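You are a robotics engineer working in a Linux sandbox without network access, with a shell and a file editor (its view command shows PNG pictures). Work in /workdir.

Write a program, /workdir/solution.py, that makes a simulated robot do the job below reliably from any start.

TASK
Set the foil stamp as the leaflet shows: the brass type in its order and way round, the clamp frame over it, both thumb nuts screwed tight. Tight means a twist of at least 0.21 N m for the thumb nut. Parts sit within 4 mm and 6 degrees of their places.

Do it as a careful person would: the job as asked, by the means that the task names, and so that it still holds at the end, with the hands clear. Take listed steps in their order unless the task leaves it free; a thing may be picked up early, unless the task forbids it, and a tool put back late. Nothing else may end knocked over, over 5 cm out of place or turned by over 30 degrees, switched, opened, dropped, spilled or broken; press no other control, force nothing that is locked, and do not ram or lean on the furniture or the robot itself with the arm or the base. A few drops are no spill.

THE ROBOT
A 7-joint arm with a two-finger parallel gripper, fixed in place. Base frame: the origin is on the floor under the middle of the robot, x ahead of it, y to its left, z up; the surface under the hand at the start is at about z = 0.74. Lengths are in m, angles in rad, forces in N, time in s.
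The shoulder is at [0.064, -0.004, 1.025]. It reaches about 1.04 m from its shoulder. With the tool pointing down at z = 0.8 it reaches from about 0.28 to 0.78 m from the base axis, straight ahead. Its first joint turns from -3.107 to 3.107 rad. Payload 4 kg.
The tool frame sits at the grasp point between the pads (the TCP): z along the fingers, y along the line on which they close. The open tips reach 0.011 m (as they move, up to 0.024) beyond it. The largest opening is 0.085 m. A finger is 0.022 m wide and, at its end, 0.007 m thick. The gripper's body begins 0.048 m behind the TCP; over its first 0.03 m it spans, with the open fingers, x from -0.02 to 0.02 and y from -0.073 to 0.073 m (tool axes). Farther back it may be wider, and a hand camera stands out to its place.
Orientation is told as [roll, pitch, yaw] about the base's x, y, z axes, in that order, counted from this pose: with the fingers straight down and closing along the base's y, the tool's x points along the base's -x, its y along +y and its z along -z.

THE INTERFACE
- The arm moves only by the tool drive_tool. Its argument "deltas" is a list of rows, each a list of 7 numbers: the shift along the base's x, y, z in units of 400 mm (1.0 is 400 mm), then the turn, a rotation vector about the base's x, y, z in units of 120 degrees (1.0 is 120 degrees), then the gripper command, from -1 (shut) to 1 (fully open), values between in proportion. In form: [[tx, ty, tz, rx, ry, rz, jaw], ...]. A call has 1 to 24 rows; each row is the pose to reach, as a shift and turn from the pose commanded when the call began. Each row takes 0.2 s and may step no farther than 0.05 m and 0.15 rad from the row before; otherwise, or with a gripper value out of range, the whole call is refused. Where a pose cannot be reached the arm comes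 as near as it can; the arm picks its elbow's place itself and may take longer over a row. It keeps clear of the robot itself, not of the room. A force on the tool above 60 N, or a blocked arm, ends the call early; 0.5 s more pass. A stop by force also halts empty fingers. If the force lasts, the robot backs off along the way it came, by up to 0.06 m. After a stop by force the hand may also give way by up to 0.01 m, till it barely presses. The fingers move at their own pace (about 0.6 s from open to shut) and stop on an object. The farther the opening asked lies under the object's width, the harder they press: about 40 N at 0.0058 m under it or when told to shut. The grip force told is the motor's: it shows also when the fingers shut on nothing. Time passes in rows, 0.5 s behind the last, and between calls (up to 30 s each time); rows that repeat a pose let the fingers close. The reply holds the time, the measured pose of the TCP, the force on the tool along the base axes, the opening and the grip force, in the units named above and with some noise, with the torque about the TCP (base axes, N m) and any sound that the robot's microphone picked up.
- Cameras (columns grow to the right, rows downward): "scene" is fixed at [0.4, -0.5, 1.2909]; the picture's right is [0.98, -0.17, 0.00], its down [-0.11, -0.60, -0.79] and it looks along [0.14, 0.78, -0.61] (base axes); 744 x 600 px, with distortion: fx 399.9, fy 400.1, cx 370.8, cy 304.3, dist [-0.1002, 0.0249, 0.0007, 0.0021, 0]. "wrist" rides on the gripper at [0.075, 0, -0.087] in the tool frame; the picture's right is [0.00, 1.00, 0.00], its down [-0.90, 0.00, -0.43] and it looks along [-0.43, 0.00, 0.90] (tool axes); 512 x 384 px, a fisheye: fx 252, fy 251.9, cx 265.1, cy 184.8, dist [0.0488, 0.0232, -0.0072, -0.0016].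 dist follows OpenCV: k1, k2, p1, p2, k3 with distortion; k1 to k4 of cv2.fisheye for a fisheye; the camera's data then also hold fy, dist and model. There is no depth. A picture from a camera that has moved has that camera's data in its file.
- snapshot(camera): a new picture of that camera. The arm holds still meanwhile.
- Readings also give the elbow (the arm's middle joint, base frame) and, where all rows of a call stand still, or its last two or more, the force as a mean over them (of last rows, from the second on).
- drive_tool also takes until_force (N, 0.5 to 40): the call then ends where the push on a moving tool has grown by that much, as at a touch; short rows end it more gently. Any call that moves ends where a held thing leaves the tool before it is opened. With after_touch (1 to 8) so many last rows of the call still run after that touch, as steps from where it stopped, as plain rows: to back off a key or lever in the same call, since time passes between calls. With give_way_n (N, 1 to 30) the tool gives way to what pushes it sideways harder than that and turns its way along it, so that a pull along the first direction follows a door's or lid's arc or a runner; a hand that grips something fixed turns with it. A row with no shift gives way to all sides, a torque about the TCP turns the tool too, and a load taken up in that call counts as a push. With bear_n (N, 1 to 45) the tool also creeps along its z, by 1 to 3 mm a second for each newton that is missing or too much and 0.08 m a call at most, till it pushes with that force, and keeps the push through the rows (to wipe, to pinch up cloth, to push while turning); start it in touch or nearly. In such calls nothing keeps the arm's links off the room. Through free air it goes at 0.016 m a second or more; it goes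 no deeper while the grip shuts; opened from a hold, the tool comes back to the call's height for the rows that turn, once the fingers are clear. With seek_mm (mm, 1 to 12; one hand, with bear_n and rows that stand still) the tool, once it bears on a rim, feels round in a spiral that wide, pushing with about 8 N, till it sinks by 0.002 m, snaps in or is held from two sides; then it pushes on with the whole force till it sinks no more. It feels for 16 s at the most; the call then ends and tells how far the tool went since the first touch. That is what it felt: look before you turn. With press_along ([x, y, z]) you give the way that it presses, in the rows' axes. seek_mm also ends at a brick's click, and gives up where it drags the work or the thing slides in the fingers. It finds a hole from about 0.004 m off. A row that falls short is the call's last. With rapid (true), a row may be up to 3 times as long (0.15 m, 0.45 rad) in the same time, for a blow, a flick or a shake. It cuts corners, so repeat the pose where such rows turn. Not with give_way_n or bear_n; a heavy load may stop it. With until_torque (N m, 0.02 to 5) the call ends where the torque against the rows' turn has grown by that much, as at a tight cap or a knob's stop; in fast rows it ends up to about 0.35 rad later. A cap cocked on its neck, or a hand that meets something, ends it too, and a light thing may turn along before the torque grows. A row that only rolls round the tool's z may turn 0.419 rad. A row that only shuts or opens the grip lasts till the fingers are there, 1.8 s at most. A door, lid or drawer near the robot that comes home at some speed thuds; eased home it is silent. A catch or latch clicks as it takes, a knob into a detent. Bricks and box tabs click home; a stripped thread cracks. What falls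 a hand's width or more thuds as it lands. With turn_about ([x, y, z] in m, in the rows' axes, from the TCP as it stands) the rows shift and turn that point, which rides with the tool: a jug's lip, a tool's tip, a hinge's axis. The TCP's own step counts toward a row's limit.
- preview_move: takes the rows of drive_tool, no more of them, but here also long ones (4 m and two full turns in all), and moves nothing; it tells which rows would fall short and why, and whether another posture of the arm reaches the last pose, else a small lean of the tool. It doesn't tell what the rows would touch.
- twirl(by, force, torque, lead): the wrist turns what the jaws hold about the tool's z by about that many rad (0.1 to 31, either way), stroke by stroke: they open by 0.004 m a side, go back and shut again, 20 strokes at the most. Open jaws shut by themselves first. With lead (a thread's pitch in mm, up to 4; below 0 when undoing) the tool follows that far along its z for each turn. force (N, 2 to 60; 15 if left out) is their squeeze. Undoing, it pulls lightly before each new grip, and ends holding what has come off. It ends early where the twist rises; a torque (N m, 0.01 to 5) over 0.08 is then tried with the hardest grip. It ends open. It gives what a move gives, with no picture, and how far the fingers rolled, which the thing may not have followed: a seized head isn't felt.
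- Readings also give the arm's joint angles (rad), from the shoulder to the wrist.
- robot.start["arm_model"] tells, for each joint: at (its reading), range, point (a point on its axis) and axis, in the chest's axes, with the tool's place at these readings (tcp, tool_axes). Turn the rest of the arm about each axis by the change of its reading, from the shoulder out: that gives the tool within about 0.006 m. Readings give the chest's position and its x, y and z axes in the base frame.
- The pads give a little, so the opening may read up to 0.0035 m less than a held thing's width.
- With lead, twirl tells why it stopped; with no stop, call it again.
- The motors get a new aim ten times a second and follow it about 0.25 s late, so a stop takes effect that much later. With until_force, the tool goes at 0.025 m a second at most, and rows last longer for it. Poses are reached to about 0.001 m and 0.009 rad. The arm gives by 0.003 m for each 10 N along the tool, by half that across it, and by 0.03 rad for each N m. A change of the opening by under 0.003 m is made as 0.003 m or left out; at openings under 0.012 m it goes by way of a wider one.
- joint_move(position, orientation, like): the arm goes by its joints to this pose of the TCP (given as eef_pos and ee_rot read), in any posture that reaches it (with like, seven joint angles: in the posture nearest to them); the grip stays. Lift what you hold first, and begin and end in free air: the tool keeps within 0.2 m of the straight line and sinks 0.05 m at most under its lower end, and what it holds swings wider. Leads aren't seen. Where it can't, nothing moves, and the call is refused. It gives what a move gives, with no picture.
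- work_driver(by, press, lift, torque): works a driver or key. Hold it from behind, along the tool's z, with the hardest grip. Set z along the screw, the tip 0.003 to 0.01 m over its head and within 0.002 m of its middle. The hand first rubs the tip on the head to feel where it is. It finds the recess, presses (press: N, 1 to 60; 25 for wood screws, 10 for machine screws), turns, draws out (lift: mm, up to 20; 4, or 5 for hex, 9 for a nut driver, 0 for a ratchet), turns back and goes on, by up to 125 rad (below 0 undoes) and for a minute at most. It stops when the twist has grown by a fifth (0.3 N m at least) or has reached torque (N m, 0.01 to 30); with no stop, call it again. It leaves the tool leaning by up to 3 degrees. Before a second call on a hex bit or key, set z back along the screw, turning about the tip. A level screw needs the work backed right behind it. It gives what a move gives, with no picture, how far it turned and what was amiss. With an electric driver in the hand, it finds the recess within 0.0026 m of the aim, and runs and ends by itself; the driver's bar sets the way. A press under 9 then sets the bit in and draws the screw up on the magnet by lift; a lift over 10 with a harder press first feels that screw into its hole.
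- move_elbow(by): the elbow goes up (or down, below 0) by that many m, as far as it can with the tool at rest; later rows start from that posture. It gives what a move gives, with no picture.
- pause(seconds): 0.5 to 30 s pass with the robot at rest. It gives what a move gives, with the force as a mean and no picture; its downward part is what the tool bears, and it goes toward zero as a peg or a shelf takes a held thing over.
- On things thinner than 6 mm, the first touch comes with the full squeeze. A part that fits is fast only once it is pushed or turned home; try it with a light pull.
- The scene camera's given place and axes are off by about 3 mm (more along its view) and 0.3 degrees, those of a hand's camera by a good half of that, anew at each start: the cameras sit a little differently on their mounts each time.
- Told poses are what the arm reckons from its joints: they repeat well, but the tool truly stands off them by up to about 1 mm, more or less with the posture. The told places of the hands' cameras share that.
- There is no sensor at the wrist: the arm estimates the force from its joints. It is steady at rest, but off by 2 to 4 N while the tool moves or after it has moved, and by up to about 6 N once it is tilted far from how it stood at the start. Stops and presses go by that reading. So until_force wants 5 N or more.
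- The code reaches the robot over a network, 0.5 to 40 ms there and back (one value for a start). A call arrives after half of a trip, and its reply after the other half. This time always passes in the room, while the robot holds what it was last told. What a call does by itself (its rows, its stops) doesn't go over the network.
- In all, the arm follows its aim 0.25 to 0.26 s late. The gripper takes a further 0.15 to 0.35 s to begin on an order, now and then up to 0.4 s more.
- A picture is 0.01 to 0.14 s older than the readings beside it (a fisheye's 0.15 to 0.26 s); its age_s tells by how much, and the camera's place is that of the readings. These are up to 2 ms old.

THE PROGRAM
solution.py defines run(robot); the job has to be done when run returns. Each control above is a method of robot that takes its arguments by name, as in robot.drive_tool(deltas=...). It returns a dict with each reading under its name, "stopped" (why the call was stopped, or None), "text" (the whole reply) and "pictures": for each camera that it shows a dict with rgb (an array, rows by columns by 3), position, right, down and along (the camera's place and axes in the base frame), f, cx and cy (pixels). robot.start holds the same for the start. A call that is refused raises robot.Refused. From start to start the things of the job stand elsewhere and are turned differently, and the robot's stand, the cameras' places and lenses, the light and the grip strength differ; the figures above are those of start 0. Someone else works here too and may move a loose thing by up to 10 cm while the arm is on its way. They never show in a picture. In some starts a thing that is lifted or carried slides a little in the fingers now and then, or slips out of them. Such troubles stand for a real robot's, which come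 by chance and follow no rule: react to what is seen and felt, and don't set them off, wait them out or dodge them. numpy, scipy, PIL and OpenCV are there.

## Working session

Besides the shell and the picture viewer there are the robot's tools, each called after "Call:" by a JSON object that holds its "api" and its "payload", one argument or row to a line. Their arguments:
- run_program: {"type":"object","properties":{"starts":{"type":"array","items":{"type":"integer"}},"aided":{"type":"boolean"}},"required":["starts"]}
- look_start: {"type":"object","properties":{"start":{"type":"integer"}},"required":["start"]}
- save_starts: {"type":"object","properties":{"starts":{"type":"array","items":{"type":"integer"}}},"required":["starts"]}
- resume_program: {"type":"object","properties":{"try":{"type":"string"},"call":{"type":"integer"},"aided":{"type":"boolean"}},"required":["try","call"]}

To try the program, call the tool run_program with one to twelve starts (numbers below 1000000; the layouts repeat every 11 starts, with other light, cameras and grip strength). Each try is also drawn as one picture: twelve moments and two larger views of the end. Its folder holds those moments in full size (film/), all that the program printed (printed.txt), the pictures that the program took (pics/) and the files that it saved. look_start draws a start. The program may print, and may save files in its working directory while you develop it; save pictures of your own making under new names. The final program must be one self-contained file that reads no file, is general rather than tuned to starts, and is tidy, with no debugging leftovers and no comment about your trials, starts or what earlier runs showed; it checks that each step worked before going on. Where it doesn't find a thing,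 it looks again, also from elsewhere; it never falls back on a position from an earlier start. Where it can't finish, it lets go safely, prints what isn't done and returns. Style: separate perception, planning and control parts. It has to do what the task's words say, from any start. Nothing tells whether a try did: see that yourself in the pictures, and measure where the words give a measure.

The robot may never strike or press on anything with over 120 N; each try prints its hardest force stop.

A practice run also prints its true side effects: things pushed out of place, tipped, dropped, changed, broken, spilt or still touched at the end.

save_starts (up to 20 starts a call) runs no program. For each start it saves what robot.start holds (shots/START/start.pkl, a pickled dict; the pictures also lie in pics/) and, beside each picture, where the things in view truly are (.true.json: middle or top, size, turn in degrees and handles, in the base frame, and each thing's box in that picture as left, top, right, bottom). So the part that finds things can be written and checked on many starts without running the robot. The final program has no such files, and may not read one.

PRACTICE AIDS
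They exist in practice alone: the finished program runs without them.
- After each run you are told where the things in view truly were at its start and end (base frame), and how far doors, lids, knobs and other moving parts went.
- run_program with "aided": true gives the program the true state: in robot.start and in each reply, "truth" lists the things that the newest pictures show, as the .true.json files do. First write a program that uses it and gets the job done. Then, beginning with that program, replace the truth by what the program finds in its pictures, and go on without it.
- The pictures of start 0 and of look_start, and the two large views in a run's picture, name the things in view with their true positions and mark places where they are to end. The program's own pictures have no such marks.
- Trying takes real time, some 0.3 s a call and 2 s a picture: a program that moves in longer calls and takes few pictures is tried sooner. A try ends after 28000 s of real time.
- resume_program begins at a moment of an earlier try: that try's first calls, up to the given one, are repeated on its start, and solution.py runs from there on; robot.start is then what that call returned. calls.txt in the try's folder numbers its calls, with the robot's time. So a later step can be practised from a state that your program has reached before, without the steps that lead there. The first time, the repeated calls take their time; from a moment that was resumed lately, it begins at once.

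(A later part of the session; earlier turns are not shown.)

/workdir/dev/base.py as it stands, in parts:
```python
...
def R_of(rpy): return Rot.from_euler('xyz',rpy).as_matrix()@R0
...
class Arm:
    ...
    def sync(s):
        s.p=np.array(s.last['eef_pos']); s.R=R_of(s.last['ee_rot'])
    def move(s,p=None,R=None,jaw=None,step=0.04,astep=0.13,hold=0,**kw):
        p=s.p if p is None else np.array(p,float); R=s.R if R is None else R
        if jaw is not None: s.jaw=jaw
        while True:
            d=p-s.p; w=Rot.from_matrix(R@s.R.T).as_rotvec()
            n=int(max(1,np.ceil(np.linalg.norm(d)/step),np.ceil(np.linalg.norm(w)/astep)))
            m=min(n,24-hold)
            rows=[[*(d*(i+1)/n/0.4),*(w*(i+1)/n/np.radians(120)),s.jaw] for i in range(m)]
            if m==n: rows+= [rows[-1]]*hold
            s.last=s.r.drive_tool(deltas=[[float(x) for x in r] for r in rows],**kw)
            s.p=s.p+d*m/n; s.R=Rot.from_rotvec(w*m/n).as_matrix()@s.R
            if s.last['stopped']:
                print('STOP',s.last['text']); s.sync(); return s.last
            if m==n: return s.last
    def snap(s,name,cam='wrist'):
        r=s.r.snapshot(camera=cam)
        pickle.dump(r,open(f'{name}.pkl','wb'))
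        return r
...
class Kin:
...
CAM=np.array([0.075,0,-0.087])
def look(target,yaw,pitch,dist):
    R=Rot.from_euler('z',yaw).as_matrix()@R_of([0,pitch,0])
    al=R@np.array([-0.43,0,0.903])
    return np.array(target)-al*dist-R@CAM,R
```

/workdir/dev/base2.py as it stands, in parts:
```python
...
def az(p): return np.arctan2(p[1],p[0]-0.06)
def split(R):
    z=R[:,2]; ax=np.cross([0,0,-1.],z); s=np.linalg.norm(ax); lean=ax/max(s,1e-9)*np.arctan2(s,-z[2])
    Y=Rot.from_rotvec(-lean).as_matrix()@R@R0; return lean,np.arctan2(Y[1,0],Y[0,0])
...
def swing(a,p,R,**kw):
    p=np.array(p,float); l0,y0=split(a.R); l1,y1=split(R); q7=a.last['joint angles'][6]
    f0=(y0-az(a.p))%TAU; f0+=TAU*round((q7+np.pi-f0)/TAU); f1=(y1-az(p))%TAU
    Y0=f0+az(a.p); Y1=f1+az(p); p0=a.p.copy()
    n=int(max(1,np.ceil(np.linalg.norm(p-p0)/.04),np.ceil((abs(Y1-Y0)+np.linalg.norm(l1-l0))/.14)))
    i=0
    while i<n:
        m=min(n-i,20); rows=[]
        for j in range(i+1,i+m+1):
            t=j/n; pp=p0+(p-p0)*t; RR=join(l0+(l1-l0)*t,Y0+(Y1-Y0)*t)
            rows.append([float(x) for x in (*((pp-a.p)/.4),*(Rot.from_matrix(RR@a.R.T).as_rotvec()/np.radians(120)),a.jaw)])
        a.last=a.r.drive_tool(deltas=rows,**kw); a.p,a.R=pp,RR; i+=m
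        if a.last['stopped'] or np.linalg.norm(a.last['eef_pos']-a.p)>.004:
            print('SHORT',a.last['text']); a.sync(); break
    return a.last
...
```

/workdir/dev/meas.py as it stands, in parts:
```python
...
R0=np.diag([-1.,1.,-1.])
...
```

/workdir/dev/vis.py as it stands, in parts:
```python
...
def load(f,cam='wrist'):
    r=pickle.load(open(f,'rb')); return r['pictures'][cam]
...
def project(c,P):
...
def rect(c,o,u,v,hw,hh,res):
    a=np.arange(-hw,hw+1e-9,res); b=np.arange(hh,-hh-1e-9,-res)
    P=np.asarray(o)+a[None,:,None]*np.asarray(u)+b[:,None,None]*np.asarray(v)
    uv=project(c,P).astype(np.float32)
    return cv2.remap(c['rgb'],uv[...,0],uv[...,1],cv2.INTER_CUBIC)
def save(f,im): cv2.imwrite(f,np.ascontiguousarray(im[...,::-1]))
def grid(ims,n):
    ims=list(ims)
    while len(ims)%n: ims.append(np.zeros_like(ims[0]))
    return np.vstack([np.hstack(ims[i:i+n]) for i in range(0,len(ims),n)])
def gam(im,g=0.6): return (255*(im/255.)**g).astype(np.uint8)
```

View /tmp/a1.png

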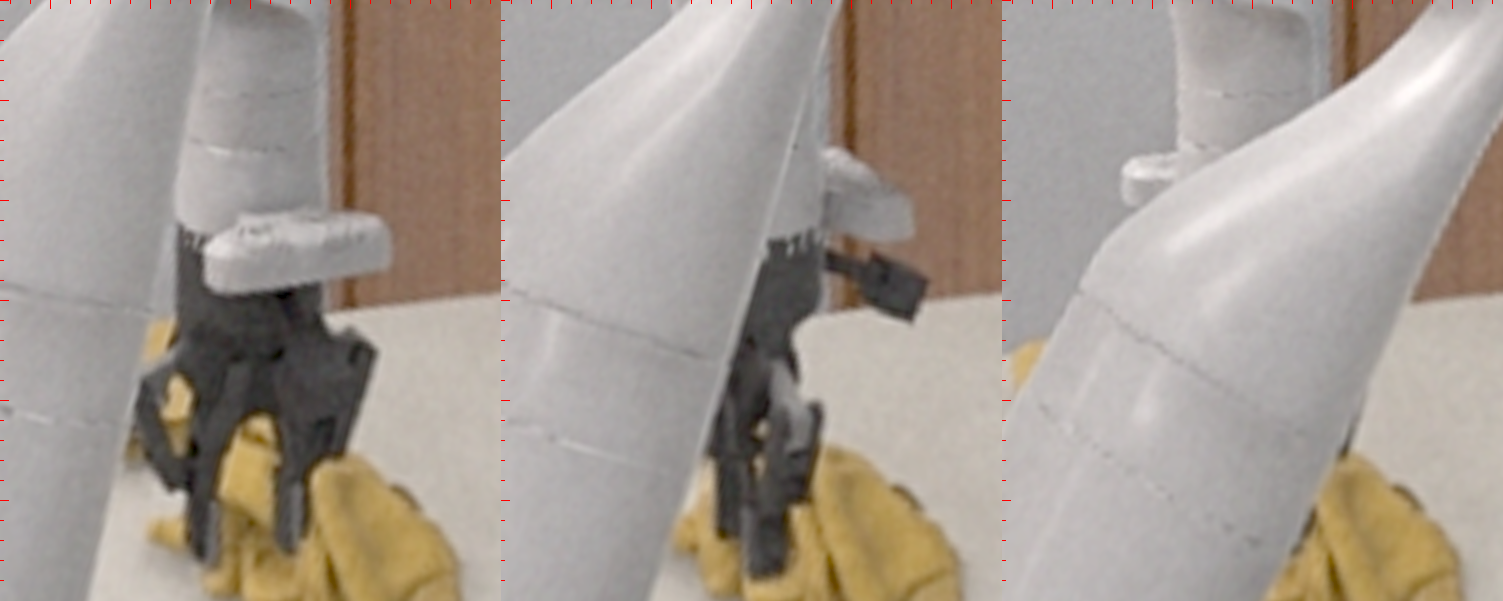

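```bash
cd /workdir; ./py -c "
from vis import *
out=[]
for s,u in ((0,[1,0,0]),(8,[1,0,0]),(10,[1,0,0]),(3,[0,1,0])):
    r=pickle.load(open(f'shots/{s}/start.pkl','rb')); c=r['pictures']['scene']; c2=np.array(r['eef_pos'])
    im=gam(rect(c,c2+[0,0,0.1],u,[0,0,1],0.11,0.125,0.0006),0.5)
    for k in np.arange(0,0.221,0.01): im[:4+5*(round(k*100)%5==1),min(366,int(k/0.0006))]=(255,0,0)
    for k in np.arange(0.005,0.25,0.01): im[int(k/0.0006),:4+5*(round(k*100-.5)%5==2)]=(255,0,0)
    out.append(im); print(c['position']-c2)
save('/tmp/a1.png',np.hstack(out))
"
```

```text
[ 0.0809 -0.7731  0.2231]
[-0.291   0.7147  0.2874]
[-0.1668  0.8605  0.271 ]
[-0.3876  0.4169  0.2196]
```

View /tmp/a1.png

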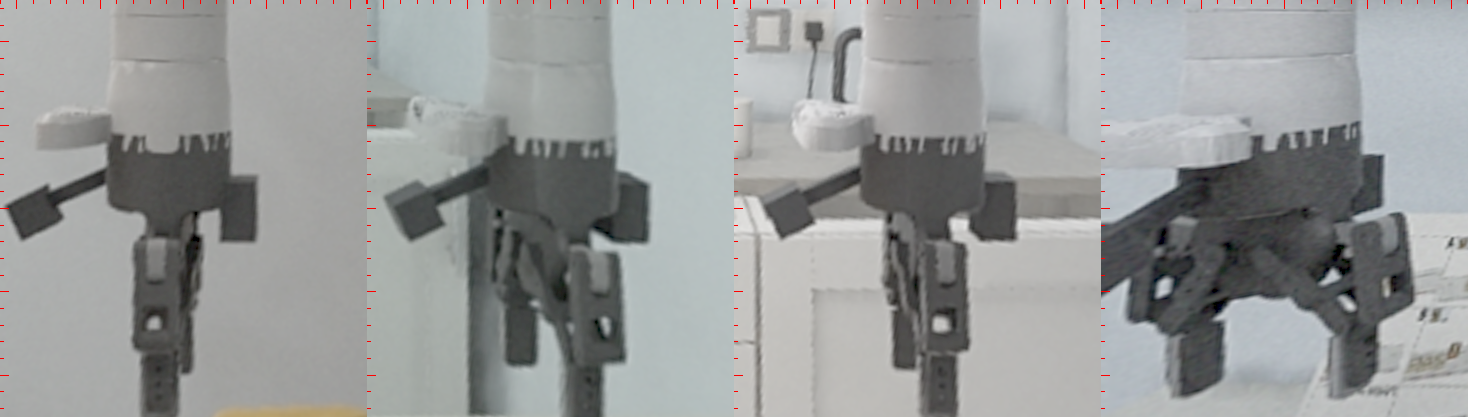

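```bash
cd /workdir; cat dev/base.py dev/base2.py | sed "s/print('STOP',s.last\['text'\]); //; s/print('SHORT',a.last\['text'\])/print('SHORT')/" > solution.py; cat >> solution.py <<'EOF'
def run(robot):
    a=Arm(robot); k=Kin(robot.start); truth={}
    def upd(r):
        n=0
        for t in r['truth']:
            nm=t['name']
            if nm=='thumb nut':
                c=[m for m in ('nut0','nut1') if m in truth and np.linalg.norm(np.array(truth[m]['centre'])-t['centre'])<0.02]
                nm=c[0] if c else ('nut0' if 'nut0' not in truth else 'nut1')
            truth[nm]=t
    upd(robot.start)
    def go(p,R,name=None):
        up=max(a.p[2],p[2],0.83)
        a.move([a.p[0],a.p[1],up]); swing(a,[p[0],p[1],up],R); r=a.move(p,R,hold=1)
        if np.linalg.norm(np.array(r['eef_pos'])-p)>0.003: print('short',name,np.round(p,3),r['eef_pos'],r['joint angles']); a.sync()
        if name: upd(a.snap(name))
    for i,y in enumerate((0.36,0.12,-0.12,-0.36)):
        go([0.52,y,0.98],R_of([0,0,np.pi/2])@Rot.from_euler('y',0.2).as_matrix(),f'sa{i}')
    for i,y in enumerate((-0.3,0.0,0.3)):
        go([0.58,y,0.98],R_of([0,0,np.pi]),f'sb{i}')
    for i,y in enumerate((0.36,0.12,-0.12,-0.36)):
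        go([0.52,y,0.98],R_of([0,0,-np.pi/2])@Rot.from_euler('y',0.2).as_matrix(),f'sc{i}')
    f=np.array(truth['clamp frame']['centre']); h=f+[0.105,0,0]
    n=0
    for yaw,pitch,off in ((-np.pi/2,0,[0,0.06,0]),(-np.pi/2,0.3,[-0.05,-0.04,0]),(np.pi,0,[-0.04,0,0]),(np.pi/2,0.3,[-0.05,0.04,0]),(np.pi/2,0,[0,-0.06,0]),(0.6,-0.4,[-0.04,0,0])):
        go(*look(h+off,yaw,pitch,0.16),f'h{n}'); n+=1
    for nm in list(truth):
        if not nm.startswith(('brass','nut')): continue
        t=truth[nm]; c=np.array(t['centre'])+[0,0,0.006]; A=az(c); s=nm.split()[1] if ' ' in nm else nm
        r=np.hypot(c[0]-.06,c[1]); lean=max(0,(r-0.70)/0.3)
        views=[(1.57,0.2),(3.14,0.0)]+([(4.7,0),(1.2,-0.4)] if t['tilt'] else [])
        for i,(ph,pitch) in enumerate(views):
            R=Rot.from_rotvec(lean*np.array([np.sin(A),-np.cos(A),0])).as_matrix()@Rot.from_euler('z',A+ph).as_matrix()@R_of([0,pitch,0])
            go(c-R@np.array([-0.43,0,0.903])*0.14-R@CAM,R,f't_{s}{i}')
    print({n:(t['centre'],t['yaw']) for n,t in truth.items() if 'leaflet' in n or 'board' in n})
    pickle.dump(truth,open('truth.pkl','wb'))
EOF
```

```text
(no output)
```

Call:
{"api": "run_program", "payload": {
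  "starts": [0,1,2,3,4,5,6,7,9,10,30],
  "aided": true
}}

```text
start 0: the program ran to its end; ended at 187 s after 151 calls; force stops 0; side effects: none; picture: runs/006_start0/film.png
truly, at the start (base frame, m): brass heart type middle [0.732, 0.223, 0.76], turned 112.0 degrees; brass y type middle [0.698, 0.332, 0.76], turned 139.0 degrees; brass r type middle [0.675, -0.265, 0.756], turned -169.0 degrees; brass e type middle [0.49, 0.326, 0.76], turned -152.0 degrees; brass k type middle [0.733, -0.236, 0.76], turned 148.0 degrees; brass a type middle [0.745, 0.157, 0.76], turned -6.0 degrees; brass b type middle [0.587, 0.478, 0.752], turned -92.0 degrees; clamp frame middle [0.537, 0.1, 0.758], turned -90.0 degrees; thumb nut middle [0.547, -0.245, 0.754], turned -69.0 degrees; thumb nut middle [0.335, -0.109, 0.746], turned 108.0 degrees
truly, at the end (base frame, m): brass heart type middle [0.732, 0.223, 0.76], turned 112.0 degrees; brass y type middle [0.698, 0.332, 0.76], turned 139.0 degrees; brass r type middle [0.675, -0.265, 0.756], turned -169.0 degrees; brass e type middle [0.49, 0.326, 0.76], turned -152.0 degrees; brass k type middle [0.733, -0.236, 0.76], turned 148.0 degrees; brass a type middle [0.745, 0.157, 0.76], turned -6.0 degrees; brass b type middle [0.587, 0.478, 0.752], turned -92.0 degrees; clamp frame middle [0.537, 0.1, 0.758], turned -90.0 degrees; thumb nut middle [0.547, -0.245, 0.754], turned -69.0 degrees; thumb nut middle [0.335, -0.109, 0.746], turned 108.0 degrees; type work board middle [0.622, 0.1, 0.748], turned -90.0 degrees; type holder middle [0.642, 0.1, 0.763], turned -90.0 degrees
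{'type work board': ([0.622, 0.1, 0.748], -90.0), 'foil stamp leaflet': ([0.898, 0.107, 0.873], -91.0)}

start 1: the program ran to its end; ended at 151 s after 141 calls; force stops 0; side effects: none; picture: runs/006_start1/film.png
truly, at the start (base frame, m): brass heart type middle [0.752, 0.139, 0.76], turned -81.0 degrees; brass y type middle [0.699, 0.388, 0.76], turned -142.0 degrees; brass r type middle [0.755, -0.178, 0.76], turned -55.0 degrees; brass e type middle [0.556, 0.42, 0.76], turned 126.0 degrees; brass k type middle [0.585, -0.235, 0.76], turned -44.0 degrees; brass a type middle [0.743, 0.052, 0.76], turned 13.0 degrees; brass b type middle [0.607, 0.432, 0.76], turned 123.0 degrees; clamp frame middle [0.537, 0.1, 0.758], turned -90.0 degrees; thumb nut middle [0.395, -0.084, 0.746], turned 82.0 degrees; thumb nut middle [0.495, -0.09, 0.754], turned -46.0 degrees; type work board middle [0.622, 0.1, 0.748], turned -90.0 degrees; type holder middle [0.642, 0.1, 0.763], turned -90.0 degrees
truly, at the end (base frame, m): brass heart type middle [0.752, 0.139, 0.76], turned -81.0 degrees; brass y type middle [0.699, 0.388, 0.76], turned -142.0 degrees; brass r type middle [0.755, -0.178, 0.76], turned -55.0 degrees; brass e type middle [0.556, 0.42, 0.76], turned 126.0 degrees; brass k type middle [0.585, -0.235, 0.76], turned -44.0 degrees; brass a type middle [0.743, 0.052, 0.76], turned 13.0 degrees; brass b type middle [0.607, 0.432, 0.76], turned 123.0 degrees; clamp frame middle [0.537, 0.1, 0.758], turned -90.0 degrees; thumb nut middle [0.395, -0.084, 0.746], turned 82.0 degrees; thumb nut middle [0.495, -0.09, 0.754], turned -46.0 degrees; type work board middle [0.622, 0.1, 0.748], turned -90.0 degrees; type holder middle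 [0.642, 0.1, 0.763], turned -90.0 degrees
SHORT
short sa0 [0.52 0.36 0.98] [0.5002, 0.2213, 1.0867] [3.058, -0.819, 1.669, 1.126, 0.908, 1.911, -1.11]
SHORT
short sb2 [0.58 0.3  0.98] [0.58, 0.2522, 0.9801] [3.06, -1.077, 1.625, 1.101, 1.105, 1.738, -1.052]
SHORT
short sc0 [0.52 0.36 0.98] [0.5516, 0.3035, 0.9812] [3.06, -1.101, 1.518, 1.229, 1.133, 1.648, -0.429]
SHORT
short t_heart0 [0.747 0.161 0.802] [0.7275, 0.1509, 0.8286] [3.06, -1.398, 1.621, 0.838, 1.573, 1.677, -2.264]
SHORT
short t_y0 [0.683 0.404 0.801] [0.7277, 0.1803, 0.8293] [3.058, -1.412, 1.574, 0.789, 1.496, 1.637, -0.731]
SHORT
short t_y1 [0.681 0.377 0.803] [0.7257, 0.1869, 0.83] [3.056, -1.41, 1.573, 0.817, 1.497, 1.625, -0.738]
SHORT
short t_e0 [0.542 0.437 0.802] [0.6033, 0.2432, 0.8297] [3.06, -1.325, 1.649, 1.319, 1.449, 1.621, -1.901]
SHORT
short t_e1 [0.545 0.41  0.805] [0.6028, 0.2444, 0.8298] [3.06, -1.326, 1.644, 1.314, 1.443, 1.621, -1.878]
SHORT
short t_b0 [0.593 0.45  0.802] [0.6741, 0.2108, 0.8299] [3.06, -1.365, 1.642, 1.009, 1.44, 1.637, -1.237]
SHORT
short t_b1 [0.595 0.423 0.805] [0.6731, 0.2139, 0.8292] [3.063, -1.354, 1.669, 1.014, 1.417, 1.62, -1.232]
{'type work board': ([0.622, 0.1, 0.748], -90.0), 'foil stamp leaflet': ([0.899, 0.097, 0.873], -90.0)}

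start 2: the program ran to its end; ended at 166 s after 141 calls; force stops 0; side effects: none; picture: runs/006_start2/film.png
truly, at the start (base frame, m): brass heart type middle [0.728, 0.075, 0.76], turned 6.0 degrees; brass y type middle [0.584, 0.283, 0.76], turned -20.0 degrees; brass r type middle [0.696, -0.235, 0.76], turned -117.0 degrees; brass e type middle [0.549, 0.347, 0.76], turned -170.0 degrees; brass k type middle [0.574, -0.238, 0.76], turned -99.0 degrees; brass a type middle [0.589, -0.112, 0.76], turned 148.0 degrees; brass b type middle [0.713, 0.413, 0.76], turned 166.0 degrees; clamp frame middle [0.537, 0.1, 0.758], turned -90.0 degrees; thumb nut middle [0.343, -0.035, 0.746], turned -93.0 degrees; thumb nut middle [0.422, -0.141, 0.746], turned -139.0 degrees
truly, at the end (base frame, m): brass heart type middle [0.728, 0.075, 0.76], turned 6.0 degrees; brass y type middle [0.584, 0.283, 0.76], turned -20.0 degrees; brass r type middle [0.696, -0.235, 0.76], turned -117.0 degrees; brass e type middle [0.549, 0.347, 0.76], turned -170.0 degrees; brass k type middle [0.574, -0.238, 0.76], turned -99.0 degrees; brass a type middle [0.589, -0.112, 0.76], turned 148.0 degrees; brass b type middle [0.713, 0.413, 0.76], turned 166.0 degrees; clamp frame middle [0.537, 0.1, 0.758], turned -90.0 degrees; thumb nut middle [0.343, -0.035, 0.746], turned -93.0 degrees; thumb nut middle [0.422, -0.141, 0.746], turned -139.0 degrees; type work board middle [0.622, 0.1, 0.748], turned -90.0 degrees; type holder middle [0.642, 0.1, 0.763], turned -90.0 degrees
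{'type work board': ([0.622, 0.1, 0.748], -90.0), 'foil stamp leaflet': ([0.889, 0.094, 0.873], -91.0)}

start 3: the program ran to its end; ended at 185 s after 150 calls; force stops 0; side effects: none; picture: runs/006_start3/film.png
truly, at the start (base frame, m): brass heart type middle [0.734, 0.222, 0.76], turned 178.0 degrees; brass y type middle [0.755, 0.335, 0.76], turned -18.0 degrees; brass r type middle [0.677, -0.224, 0.76], turned 94.0 degrees; brass e type middle [0.423, 0.271, 0.752], turned -104.0 degrees; brass k type middle [0.675, -0.171, 0.76], turned 24.0 degrees; brass a type middle [0.748, -0.039, 0.76], turned -13.0 degrees; brass b type middle [0.629, 0.431, 0.76], turned -179.0 degrees; clamp frame middle [0.537, 0.1, 0.758], turned -90.0 degrees; thumb nut middle [0.511, -0.075, 0.754], turned 170.0 degrees; thumb nut middle [0.468, -0.199, 0.752], turned -41.0 degrees; type work board middle [0.622, 0.1, 0.748], turned -90.0 degrees; type holder middle [0.642, 0.1, 0.763], turned -90.0 degrees
truly, at the end (base frame, m): brass heart type middle [0.734, 0.222, 0.76], turned 178.0 degrees; brass y type middle [0.755, 0.335, 0.76], turned -18.0 degrees; brass r type middle [0.677, -0.224, 0.76], turned 94.0 degrees; brass e type middle [0.423, 0.271, 0.752], turned -104.0 degrees; brass k type middle [0.675, -0.171, 0.76], turned 24.0 degrees; brass a type middle [0.748, -0.039, 0.76], turned -13.0 degrees; brass b type middle [0.629, 0.431, 0.76], turned -179.0 degrees; clamp frame middle [0.537, 0.1, 0.758], turned -90.0 degrees; thumb nut middle [0.511, -0.075, 0.754], turned 170.0 degrees; thumb nut middle [0.468, -0.199, 0.752], turned -41.0 degrees; type work board middle [0.622, 0.1, 0.748], turned -90.0 degrees; type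 holder middle [0.642, 0.1, 0.763], turned -90.0 degrees
{'type work board': ([0.622, 0.1, 0.748], -90.0), 'foil stamp leaflet': ([0.89, 0.05, 0.873], -90.0)}

start 4: the program ran to its end; ended at 185 s after 151 calls; force stops 0; side effects: none; picture: runs/006_start4/film.png
truly, at the start (base frame, m): brass heart type middle [0.735, 0.199, 0.76], turned 162.0 degrees; brass y type middle [0.598, 0.368, 0.76], turned 91.0 degrees; brass r type middle [0.621, -0.264, 0.76], turned 170.0 degrees; brass e type middle [0.552, 0.413, 0.756], turned -141.0 degrees; brass k type middle [0.581, -0.187, 0.76], turned 107.0 degrees; brass a type middle [0.746, -0.095, 0.76], turned -121.0 degrees; brass b type middle [0.714, 0.342, 0.76], turned -148.0 degrees; clamp frame middle [0.537, 0.05, 0.758], turned -90.0 degrees; thumb nut middle [0.554, -0.284, 0.754], turned 2.0 degrees; thumb nut middle [0.386, -0.165, 0.746], turned 73.0 degrees; type work board middle [0.622, 0.05, 0.748], turned -90.0 degrees; type holder middle [0.642, 0.05, 0.763], turned -90.0 degrees
truly, at the end (base frame, m): brass heart type middle [0.735, 0.199, 0.76], turned 162.0 degrees; brass y type middle [0.538, 0.336, 0.76], turned 92.0 degrees; brass r type middle [0.621, -0.264, 0.76], turned 170.0 degrees; brass e type middle [0.552, 0.413, 0.756], turned -141.0 degrees; brass k type middle [0.581, -0.187, 0.76], turned 107.0 degrees; brass a type middle [0.746, -0.095, 0.76], turned -121.0 degrees; brass b type middle [0.714, 0.342, 0.76], turned -148.0 degrees; clamp frame middle [0.537, 0.05, 0.758], turned -90.0 degrees; thumb nut middle [0.554, -0.284, 0.754], turned 2.0 degrees; thumb nut middle [0.386, -0.165, 0.746], turned 73.0 degrees; type work board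 middle [0.622, 0.05, 0.748], turned -90.0 degrees; type holder middle [0.642, 0.05, 0.763], turned -90.0 degrees
{'type work board': ([0.622, 0.05, 0.748], -90.0), 'foil stamp leaflet': ([0.899, 0.022, 0.873], -90.0)}

start 5: the program ran to its end; ended at 186 s after 151 calls; force stops 0; side effects: none; picture: runs/006_start5/film.png
truly, at the start (base frame, m): brass heart type middle [0.597, 0.089, 0.76], turned -149.0 degrees; brass y type middle [0.626, 0.228, 0.76], turned 14.0 degrees; brass r type middle [0.612, -0.359, 0.76], turned -18.0 degrees; brass e type middle [0.55, 0.283, 0.752], turned -125.0 degrees; brass k type middle [0.736, -0.367, 0.76], turned -7.0 degrees; brass a type middle [0.727, -0.07, 0.76], turned 163.0 degrees; brass b type middle [0.719, 0.277, 0.75], turned 86.0 degrees; clamp frame middle [0.537, -0.1, 0.758], turned -90.0 degrees; thumb nut middle [0.543, -0.492, 0.746], turned 123.0 degrees; thumb nut middle [0.507, -0.44, 0.754], turned -16.0 degrees; type work board middle [0.622, -0.1, 0.748], turned -90.0 degrees; type holder middle [0.642, -0.1, 0.763], turned -90.0 degrees
truly, at the end (base frame, m): brass heart type middle [0.597, 0.089, 0.76], turned -149.0 degrees; brass y type middle [0.626, 0.228, 0.76], turned 14.0 degrees; brass r type middle [0.612, -0.359, 0.76], turned -18.0 degrees; brass e type middle [0.55, 0.283, 0.752], turned -125.0 degrees; brass k type middle [0.736, -0.367, 0.76], turned -7.0 degrees; brass a type middle [0.727, -0.07, 0.76], turned 163.0 degrees; brass b type middle [0.719, 0.277, 0.75], turned 86.0 degrees; clamp frame middle [0.537, -0.1, 0.758], turned -90.0 degrees; thumb nut middle [0.543, -0.492, 0.746], turned 123.0 degrees; thumb nut middle [0.507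, -0.44, 0.754], turned -16.0 degrees; type work board middle [0.622, -0.1, 0.748], turned -90.0 degrees; type holder middle [0.642, -0.1, 0.763], turned -90.0 degrees
{'type work board': ([0.622, -0.1, 0.748], -90.0), 'foil stamp leaflet': ([0.888, -0.076, 0.873], -90.0)}

start 6: the program ran to its end; ended at 170 s after 141 calls; force stops 0; side effects: none; picture: runs/006_start6/film.png
truly, at the start (base frame, m): brass heart type middle [0.739, 0.231, 0.76], turned 101.0 degrees; brass y type middle [0.741, 0.366, 0.76], turned -9.0 degrees; brass r type middle [0.746, -0.192, 0.76], turned 162.0 degrees; brass e type middle [0.602, 0.34, 0.76], turned -90.0 degrees; brass k type middle [0.788, -0.245, 0.76], turned -159.0 degrees; brass a type middle [0.699, -0.126, 0.76], turned 180.0 degrees; brass b type middle [0.629, 0.378, 0.76], turned 71.0 degrees; clamp frame middle [0.587, 0.05, 0.758], turned -90.0 degrees; thumb nut middle [0.62, -0.335, 0.746], turned -79.0 degrees; thumb nut middle [0.537, -0.18, 0.754], turned -135.0 degrees
truly, at the end (base frame, m): brass heart type middle [0.741, 0.323, 0.76], turned 100.0 degrees; brass y type middle [0.741, 0.366, 0.76], turned -9.0 degrees; brass r type middle [0.746, -0.192, 0.76], turned 162.0 degrees; brass e type middle [0.602, 0.34, 0.76], turned -90.0 degrees; brass k type middle [0.788, -0.245, 0.76], turned -159.0 degrees; brass a type middle [0.699, -0.126, 0.76], turned 180.0 degrees; brass b type middle [0.629, 0.378, 0.76], turned 71.0 degrees; clamp frame middle [0.587, 0.05, 0.758], turned -90.0 degrees; thumb nut middle [0.62, -0.335, 0.746], turned -79.0 degrees; thumb nut middle [0.537, -0.18, 0.754], turned -135.0 degrees; type work board middle [0.672, 0.05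, 0.748], turned -90.0 degrees; type holder middle [0.692, 0.05, 0.763], turned -90.0 degrees
{'type work board': ([0.672, 0.05, 0.748], -90.0), 'foil stamp leaflet': ([0.941, 0.113, 0.873], -92.0)}

start 7: the program ran to its end; ended at 171 s after 141 calls; force stops 0; side effects: none; picture: runs/006_start7/film.png
truly, at the start (base frame, m): brass heart type middle [0.72, 0.289, 0.76], turned -172.0 degrees; brass y type middle [0.638, 0.407, 0.76], turned 33.0 degrees; brass r type middle [0.613, -0.182, 0.76], turned 104.0 degrees; brass e type middle [0.515, 0.283, 0.76], turned 41.0 degrees; brass k type middle [0.656, -0.279, 0.752], turned -136.0 degrees; brass a type middle [0.755, -0.079, 0.76], turned -23.0 degrees; brass b type middle [0.624, 0.331, 0.76], turned -69.0 degrees; clamp frame middle [0.537, 0.1, 0.758], turned -90.0 degrees; thumb nut middle [0.549, -0.069, 0.754], turned 150.0 degrees; thumb nut middle [0.482, -0.203, 0.754], turned 89.0 degrees; type work board middle [0.622, 0.1, 0.748], turned -90.0 degrees
truly, at the end (base frame, m): brass heart type middle [0.72, 0.289, 0.76], turned -172.0 degrees; brass y type middle [0.638, 0.407, 0.76], turned 33.0 degrees; brass r type middle [0.613, -0.182, 0.76], turned 104.0 degrees; brass e type middle [0.515, 0.283, 0.76], turned 41.0 degrees; brass k type middle [0.656, -0.279, 0.752], turned -136.0 degrees; brass a type middle [0.755, -0.079, 0.76], turned -23.0 degrees; brass b type middle [0.624, 0.331, 0.76], turned -69.0 degrees; clamp frame middle [0.537, 0.1, 0.758], turned -90.0 degrees; thumb nut middle [0.549, -0.069, 0.754], turned 150.0 degrees; thumb nut middle [0.482, -0.203, 0.754], turned 89.0 degrees; type work board middle [0.622, 0.1, 0.748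], turned -90.0 degrees; type holder middle [0.642, 0.1, 0.763], turned -90.0 degrees
{'type work board': ([0.622, 0.1, 0.748], -90.0), 'foil stamp leaflet': ([0.899, 0.078, 0.873], -90.0)}

start 9: the program ran to its end; ended at 189 s after 151 calls; force stops 0; side effects: none; picture: runs/006_start9/film.png
truly, at the start (base frame, m): brass heart type middle [0.783, 0.195, 0.76], turned 65.0 degrees; brass y type middle [0.648, 0.444, 0.752], turned 122.0 degrees; brass r type middle [0.704, -0.188, 0.76], turned -86.0 degrees; brass e type middle [0.494, 0.27, 0.749], turned 166.0 degrees; brass k type middle [0.67, -0.277, 0.76], turned -45.0 degrees; brass a type middle [0.778, 0.083, 0.76], turned 71.0 degrees; brass b type middle [0.688, 0.278, 0.76], turned 99.0 degrees; clamp frame middle [0.587, 0.05, 0.758], turned -90.0 degrees; thumb nut middle [0.45, -0.039, 0.746], turned 61.0 degrees; thumb nut middle [0.523, -0.119, 0.754], turned 140.0 degrees; type work board middle [0.672, 0.05, 0.748], turned -90.0 degrees; type holder middle [0.692, 0.05, 0.763], turned -90.0 degrees
truly, at the end (base frame, m): brass y type middle [0.648, 0.444, 0.752], turned 122.0 degrees; brass r type middle [0.704, -0.188, 0.76], turned -86.0 degrees; brass e type middle [0.494, 0.27, 0.749], turned 166.0 degrees; brass k type middle [0.67, -0.277, 0.76], turned -45.0 degrees; brass a type middle [0.778, 0.083, 0.76], turned 71.0 degrees; brass b type middle [0.688, 0.278, 0.76], turned 99.0 degrees; clamp frame middle [0.587, 0.05, 0.758], turned -90.0 degrees; thumb nut middle [0.45, -0.039, 0.746], turned 61.0 degrees; thumb nut middle [0.523, -0.119, 0.754], turned 140.0 degrees; type work board middle [0.672, 0.05, 0.748], turned -90.0 degrees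; type holder middle [0.692, 0.05, 0.763], turned -90.0 degrees
{'type work board': ([0.672, 0.05, 0.748], -90.0), 'foil stamp leaflet': ([0.939, 0.05, 0.873], -90.0)}

start 10: the program ran to its end; ended at 165 s after 140 calls; force stops 0; side effects: none; picture: runs/006_start10/film.png
truly, at the start (base frame, m): brass heart type middle [0.752, 0.117, 0.76], turned -4.0 degrees; brass y type middle [0.689, 0.32, 0.76], turned 126.0 degrees; brass r type middle [0.634, -0.227, 0.76], turned 162.0 degrees; brass e type middle [0.545, 0.168, 0.76], turned -84.0 degrees; brass k type middle [0.769, -0.283, 0.76], turned -157.0 degrees; brass a type middle [0.771, 0.062, 0.76], turned 170.0 degrees; brass b type middle [0.751, 0.242, 0.76], turned -111.0 degrees; clamp frame middle [0.587, 0.0, 0.758], turned -90.0 degrees; thumb nut middle [0.563, -0.284, 0.754], turned 140.0 degrees; thumb nut middle [0.497, -0.171, 0.746], turned -30.0 degrees
truly, at the end (base frame, m): brass heart type middle [0.752, 0.117, 0.76], turned -4.0 degrees; brass y type middle [0.689, 0.32, 0.76], turned 126.0 degrees; brass r type middle [0.634, -0.227, 0.76], turned 162.0 degrees; brass e type middle [0.545, 0.168, 0.76], turned -84.0 degrees; brass k type middle [0.769, -0.283, 0.76], turned -157.0 degrees; brass a type middle [0.771, 0.062, 0.76], turned 170.0 degrees; brass b type middle [0.751, 0.242, 0.76], turned -111.0 degrees; clamp frame middle [0.587, 0.0, 0.758], turned -90.0 degrees; thumb nut middle [0.563, -0.284, 0.754], turned 140.0 degrees; thumb nut middle [0.497, -0.171, 0.746], turned -30.0 degrees; type work board middle [0.672, 0.0, 0.748], turned -90.0 degrees; type holder middle [0.692, 0.0, 0.763], turned -90.0 degrees
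{'type work board': ([0.672, 0.0, 0.748], -90.0), 'foil stamp leaflet': ([0.94, 0.002, 0.873], -90.0)}

start 30: the program ran to its end; ended at 167 s after 142 calls; force stops 0; side effects: none; picture: runs/006_start30/film.png
truly, at the start (base frame, m): brass heart type middle [0.708, 0.058, 0.76], turned 147.0 degrees; brass y type middle [0.676, 0.383, 0.752], turned 125.0 degrees; brass r type middle [0.58, -0.222, 0.76], turned -40.0 degrees; brass e type middle [0.488, 0.207, 0.76], turned -174.0 degrees; brass k type middle [0.704, -0.237, 0.76], turned 89.0 degrees; brass a type middle [0.735, -0.017, 0.76], turned 145.0 degrees; brass b type middle [0.602, 0.334, 0.76], turned 106.0 degrees; clamp frame middle [0.537, 0.0, 0.758], turned -90.0 degrees; thumb nut middle [0.473, -0.374, 0.746], turned -28.0 degrees; thumb nut middle [0.361, -0.273, 0.746], turned -57.0 degrees; type work board middle [0.622, 0.0, 0.748], turned -90.0 degrees; type holder middle [0.642, 0.0, 0.763], turned -90.0 degrees
truly, at the end (base frame, m): brass heart type middle [0.708, 0.058, 0.76], turned 147.0 degrees; brass y type middle [0.676, 0.383, 0.752], turned 125.0 degrees; brass r type middle [0.58, -0.222, 0.76], turned -40.0 degrees; brass e type middle [0.488, 0.207, 0.76], turned -174.0 degrees; brass k type middle [0.704, -0.237, 0.76], turned 89.0 degrees; brass a type middle [0.735, -0.017, 0.76], turned 145.0 degrees; brass b type middle [0.602, 0.334, 0.76], turned 106.0 degrees; clamp frame middle [0.537, 0.0, 0.758], turned -90.0 degrees; thumb nut middle [0.473, -0.374, 0.746], turned -28.0 degrees; thumb nut middle [0.361, -0.273, 0.746], turned -57.0 degrees; type work board middle [0.622, 0.0, 0.748], turned -90.0 degrees; type holder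 middle [0.642, 0.0, 0.763], turned -90.0 degrees
{'type work board': ([0.622, 0.0, 0.748], -90.0), 'foil stamp leaflet': ([0.891, -0.011, 0.873], -88.0)}
```

```bash
cd /workdir; ./py -c "
from vis import *
for s in range(20):
    print(s,pickle.load(open(f'shots/{s}/start.pkl','rb'))['joint angles'])
ims=[load(f'runs/006_start{s}/{n}.pkl')['rgb'] for s,n in ((0,'sa0'),(3,'sa2'),(5,'sa0'),(9,'sb2'),(7,'sb1'),(10,'sc2'),(2,'sb0'),(4,'sc1'),(6,'sa1'))]
save('/tmp/a1.png',grid(ims,3))
print(pickle.load(open('runs/006_start9/truth.pkl','rb'))['brass heart type'])
"
```

```text
0 [0.787, 0.164, -0.026, 1.607, 0.003, 1.37, 2.328]
1 [2.084, -0.757, 1.361, 1.511, 0.754, 1.758, 2.517]
2 [-0.606, 0.504, 0.333, 1.386, -0.166, 1.278, -2.194]
3 [0.284, 0.349, -0.393, 1.377, 0.134, 1.442, 2.471]
4 [-0.044, 0.215, 0.328, 1.487, -0.068, 1.45, -2.768]
5 [-0.74, 0.688, -1.613, 1.485, 0.691, 1.663, 2.332]
6 [-0.648, 0.271, 0.138, 1.595, -0.038, 1.279, -2.351]
7 [0.859, 0.298, -0.024, 1.665, 0.007, 1.178, 2.257]
8 [0.407, 0.464, 0.845, 1.538, -0.356, 1.3, -2.662]
9 [-0.237, 0.36, -0.901, 1.405, 0.281, 1.51, 2.496]
10 [-0.639, 0.45, 0.314, 1.375, -0.138, 1.339, -2.185]
11 [-0.183, 0.241, 0.532, 1.452, -0.12, 1.484, -2.426]
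12 [0.864, 0.258, -0.012, 1.452, 0.003, 1.429, 2.265]
13 [-0.614, 0.302, 0.162, 1.41, -0.049, 1.431, -2.365]
14 [-0.559, 0.454, -1.068, 1.403, 0.398, 1.511, 2.656]
15 [-0.522, 0.604, -0.922, 1.372, 0.476, 1.396, 2.747]
16 [-0.033, 0.215, 0.312, 1.496, -0.066, 1.44, -2.793]
17 [-0.557, 0.438, -1.124, 1.583, 0.401, 1.375, 2.534]
18 [0.833, 0.281, -0.042, 1.564, 0.012, 1.299, 2.264]
19 [-0.429, 0.419, -1.121, 1.51, 0.377, 1.449, 2.438]
{'name': 'brass heart type', 'centre': [0.783, 0.195, 0.76], 'size': [0.027, 0.033, 0.024], 'yaw': 65.0, 'tilt': 0, 'foot_top_z': [0.748, 0.772]}
```

View /tmp/a1.png

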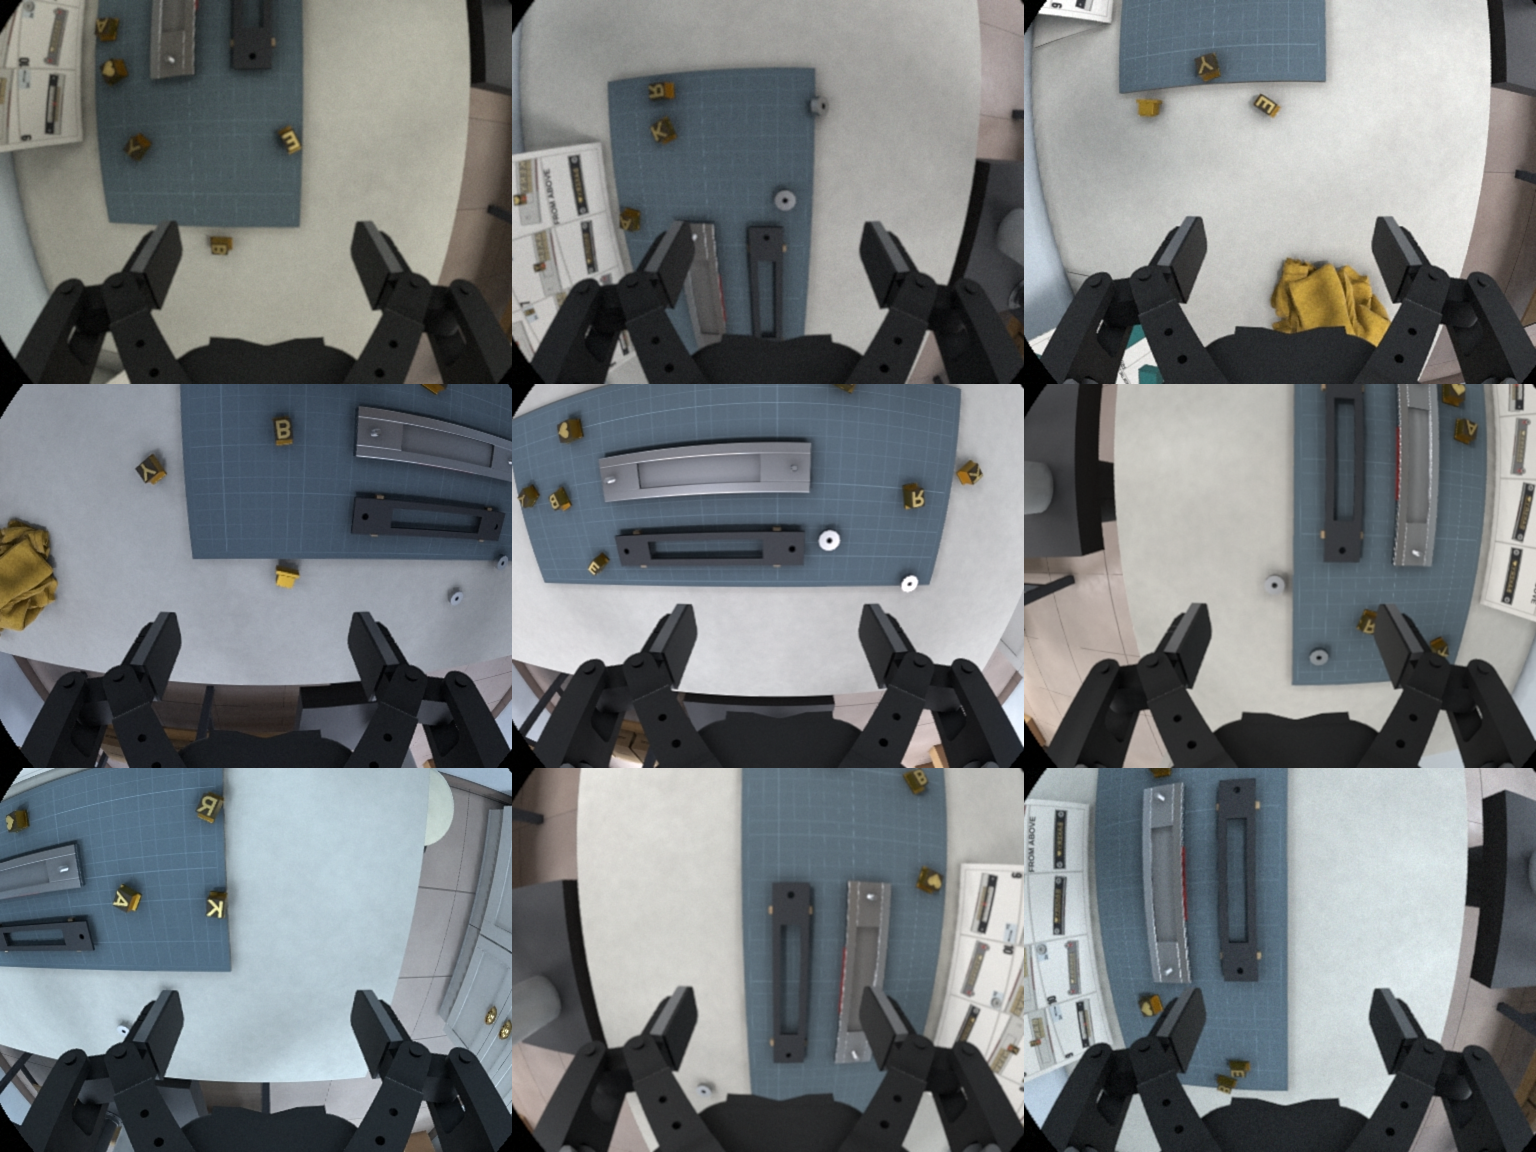

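```bash
cd /workdir; ./py -c "
from meas import *
np.set_printoptions(suppress=True,precision=4,linewidth=170)
for s in range(0,20,3):
    r=pickle.load(open(f'shots/{s}/start.pkl','rb')); c=r['pictures']['wrist']; R=Rot.from_euler('xyz',r['ee_rot']).as_matrix()@R0
    print(s,R.T@(c['position']-r['eef_pos']),R.T@c['along'],R.T@c['right'],c['f'],c['cx'],c['cy'],c['dist'])
r=pickle.load(open('runs/006_start0/sa0.pkl','rb')); print(r.keys())
for n in ('g0.0','g0.024'):
    c=load(f'runs/005_start19/{n}.pkl'); print(c['position'],c['right'],c['along'])
ims=[]
for s in (0,1,2,3,4,5,6,7,9,10,30):
    t=pickle.load(open(f'runs/006_start{s}/truth.pkl','rb'))['foil stamp leaflet']; y=np.radians(t['yaw']); u=np.array([np.cos(y),np.sin(y),0]); b=np.array([-u[1],u[0],0]); v=b*0.5878+np.array([0,0,0.809])
    o=np.array(t['centre'])-v*0.115+u*0.10-0.003*b
    best=max([load(f'runs/006_start{s}/{n}.pkl') for n in 'sa1 sa2 sa3 sc1 sc2 sc3 h0 h1 h3 h4 h5 t_a0 t_k0 t_r0'.split()],key=lambda c:(lambda uv:(20<uv[0]<490 and 10<uv[1]<210)/np.linalg.norm(c['position']-o))(project(c,o+u*0.05)))
    ims.append(gam(rect(best,o,u,v,0.11,0.03,0.0006)))
save('/tmp/a1.png',grid(ims,4))
"
```

```text
0 [ 0.0751  0.0001 -0.0877] [-0.4298  0.0017  0.903 ] [ 0.0016  1.     -0.0012] 252.0 265.1 184.8 [ 0.0488  0.0232 -0.0072 -0.0016]
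3 [ 0.075   0.0003 -0.0875] [-0.4307  0.0021  0.9025] [ 0.0015  1.     -0.0016] 252.0 265.1 184.8 [ 0.0488  0.0232 -0.0072 -0.0016]
6 [ 0.0747 -0.0001 -0.0878] [-0.4313 -0.0014  0.9022] [-0.0011  1.      0.0011] 252.0 265.1 184.8 [ 0.0488  0.0232 -0.0072 -0.0016]
9 [ 0.0748  0.0001 -0.0877] [-0.4309 -0.0006  0.9024] [-0.0005  1.      0.0003] 252.0 265.1 184.8 [ 0.0488  0.0232 -0.0072 -0.0016]
12 [ 0.0753  0.0004 -0.0875] [-0.4307  0.0002  0.9025] [ 0.0006  1.     -0.    ] 252.0 265.1 184.8 [ 0.0488  0.0232 -0.0072 -0.0016]
15 [ 0.0748  0.0004 -0.0877] [-0.43    0.0014  0.9028] [-0.0005  1.     -0.0018] 252.0 265.1 184.8 [ 0.0488  0.0232 -0.0072 -0.0016]
18 [ 0.0753  0.0002 -0.0879] [-0.4291  0.0008  0.9033] [ 0.0014  1.     -0.0002] 252.0 265.1 184.8 [ 0.0488  0.0232 -0.0072 -0.0016]
dict_keys(['stopped', 'text', 'taken', 'truth', 'pictures'])
[ 0.4504 -0.0757  0.8869] [-1.     -0.0028  0.0035] [-0.0044  0.432  -0.9019]
[ 0.4208 -0.075   0.8774] [-1.     -0.0021  0.0022] [-0.0029  0.4316 -0.9021]
```

View /tmp/a1.png

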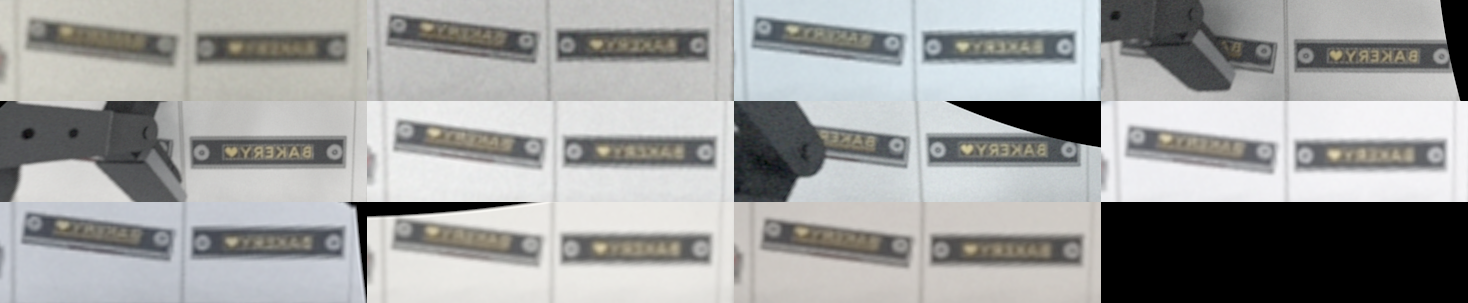

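```bash
cd /workdir; ./py -c "
from vis import *
import os
ims=[]
def crop(f,r0=135,c0=215): ims.append(gam(cv2.resize(load(f)['rgb'][r0:r0+100,c0:c0+100],None,fx=2.5,fy=2.5,interpolation=cv2.INTER_CUBIC),0.7))
n='nut0' if os.path.exists('runs/006_start3/t_nut03.pkl') else 'nut1'
for i in range(4): crop(f'runs/006_start3/t_{n}{i}.pkl')
crop('runs/006_start0/t_r0.pkl');crop('runs/006_start0/t_r1.pkl')
for i in range(4): crop(f'runs/006_start5/t_b{i}.pkl')
crop('runs/006_start4/t_e0.pkl');crop('runs/006_start4/t_e1.pkl')
for i in range(4): crop(f'runs/006_start9/t_e{i}.pkl')
crop('runs/005_start19/q_e0.pkl',175);crop('runs/005_start19/q_heart0.pkl',175)
save('/tmp/a1.png',grid(ims,6))
"
```

```text
(no output)
```

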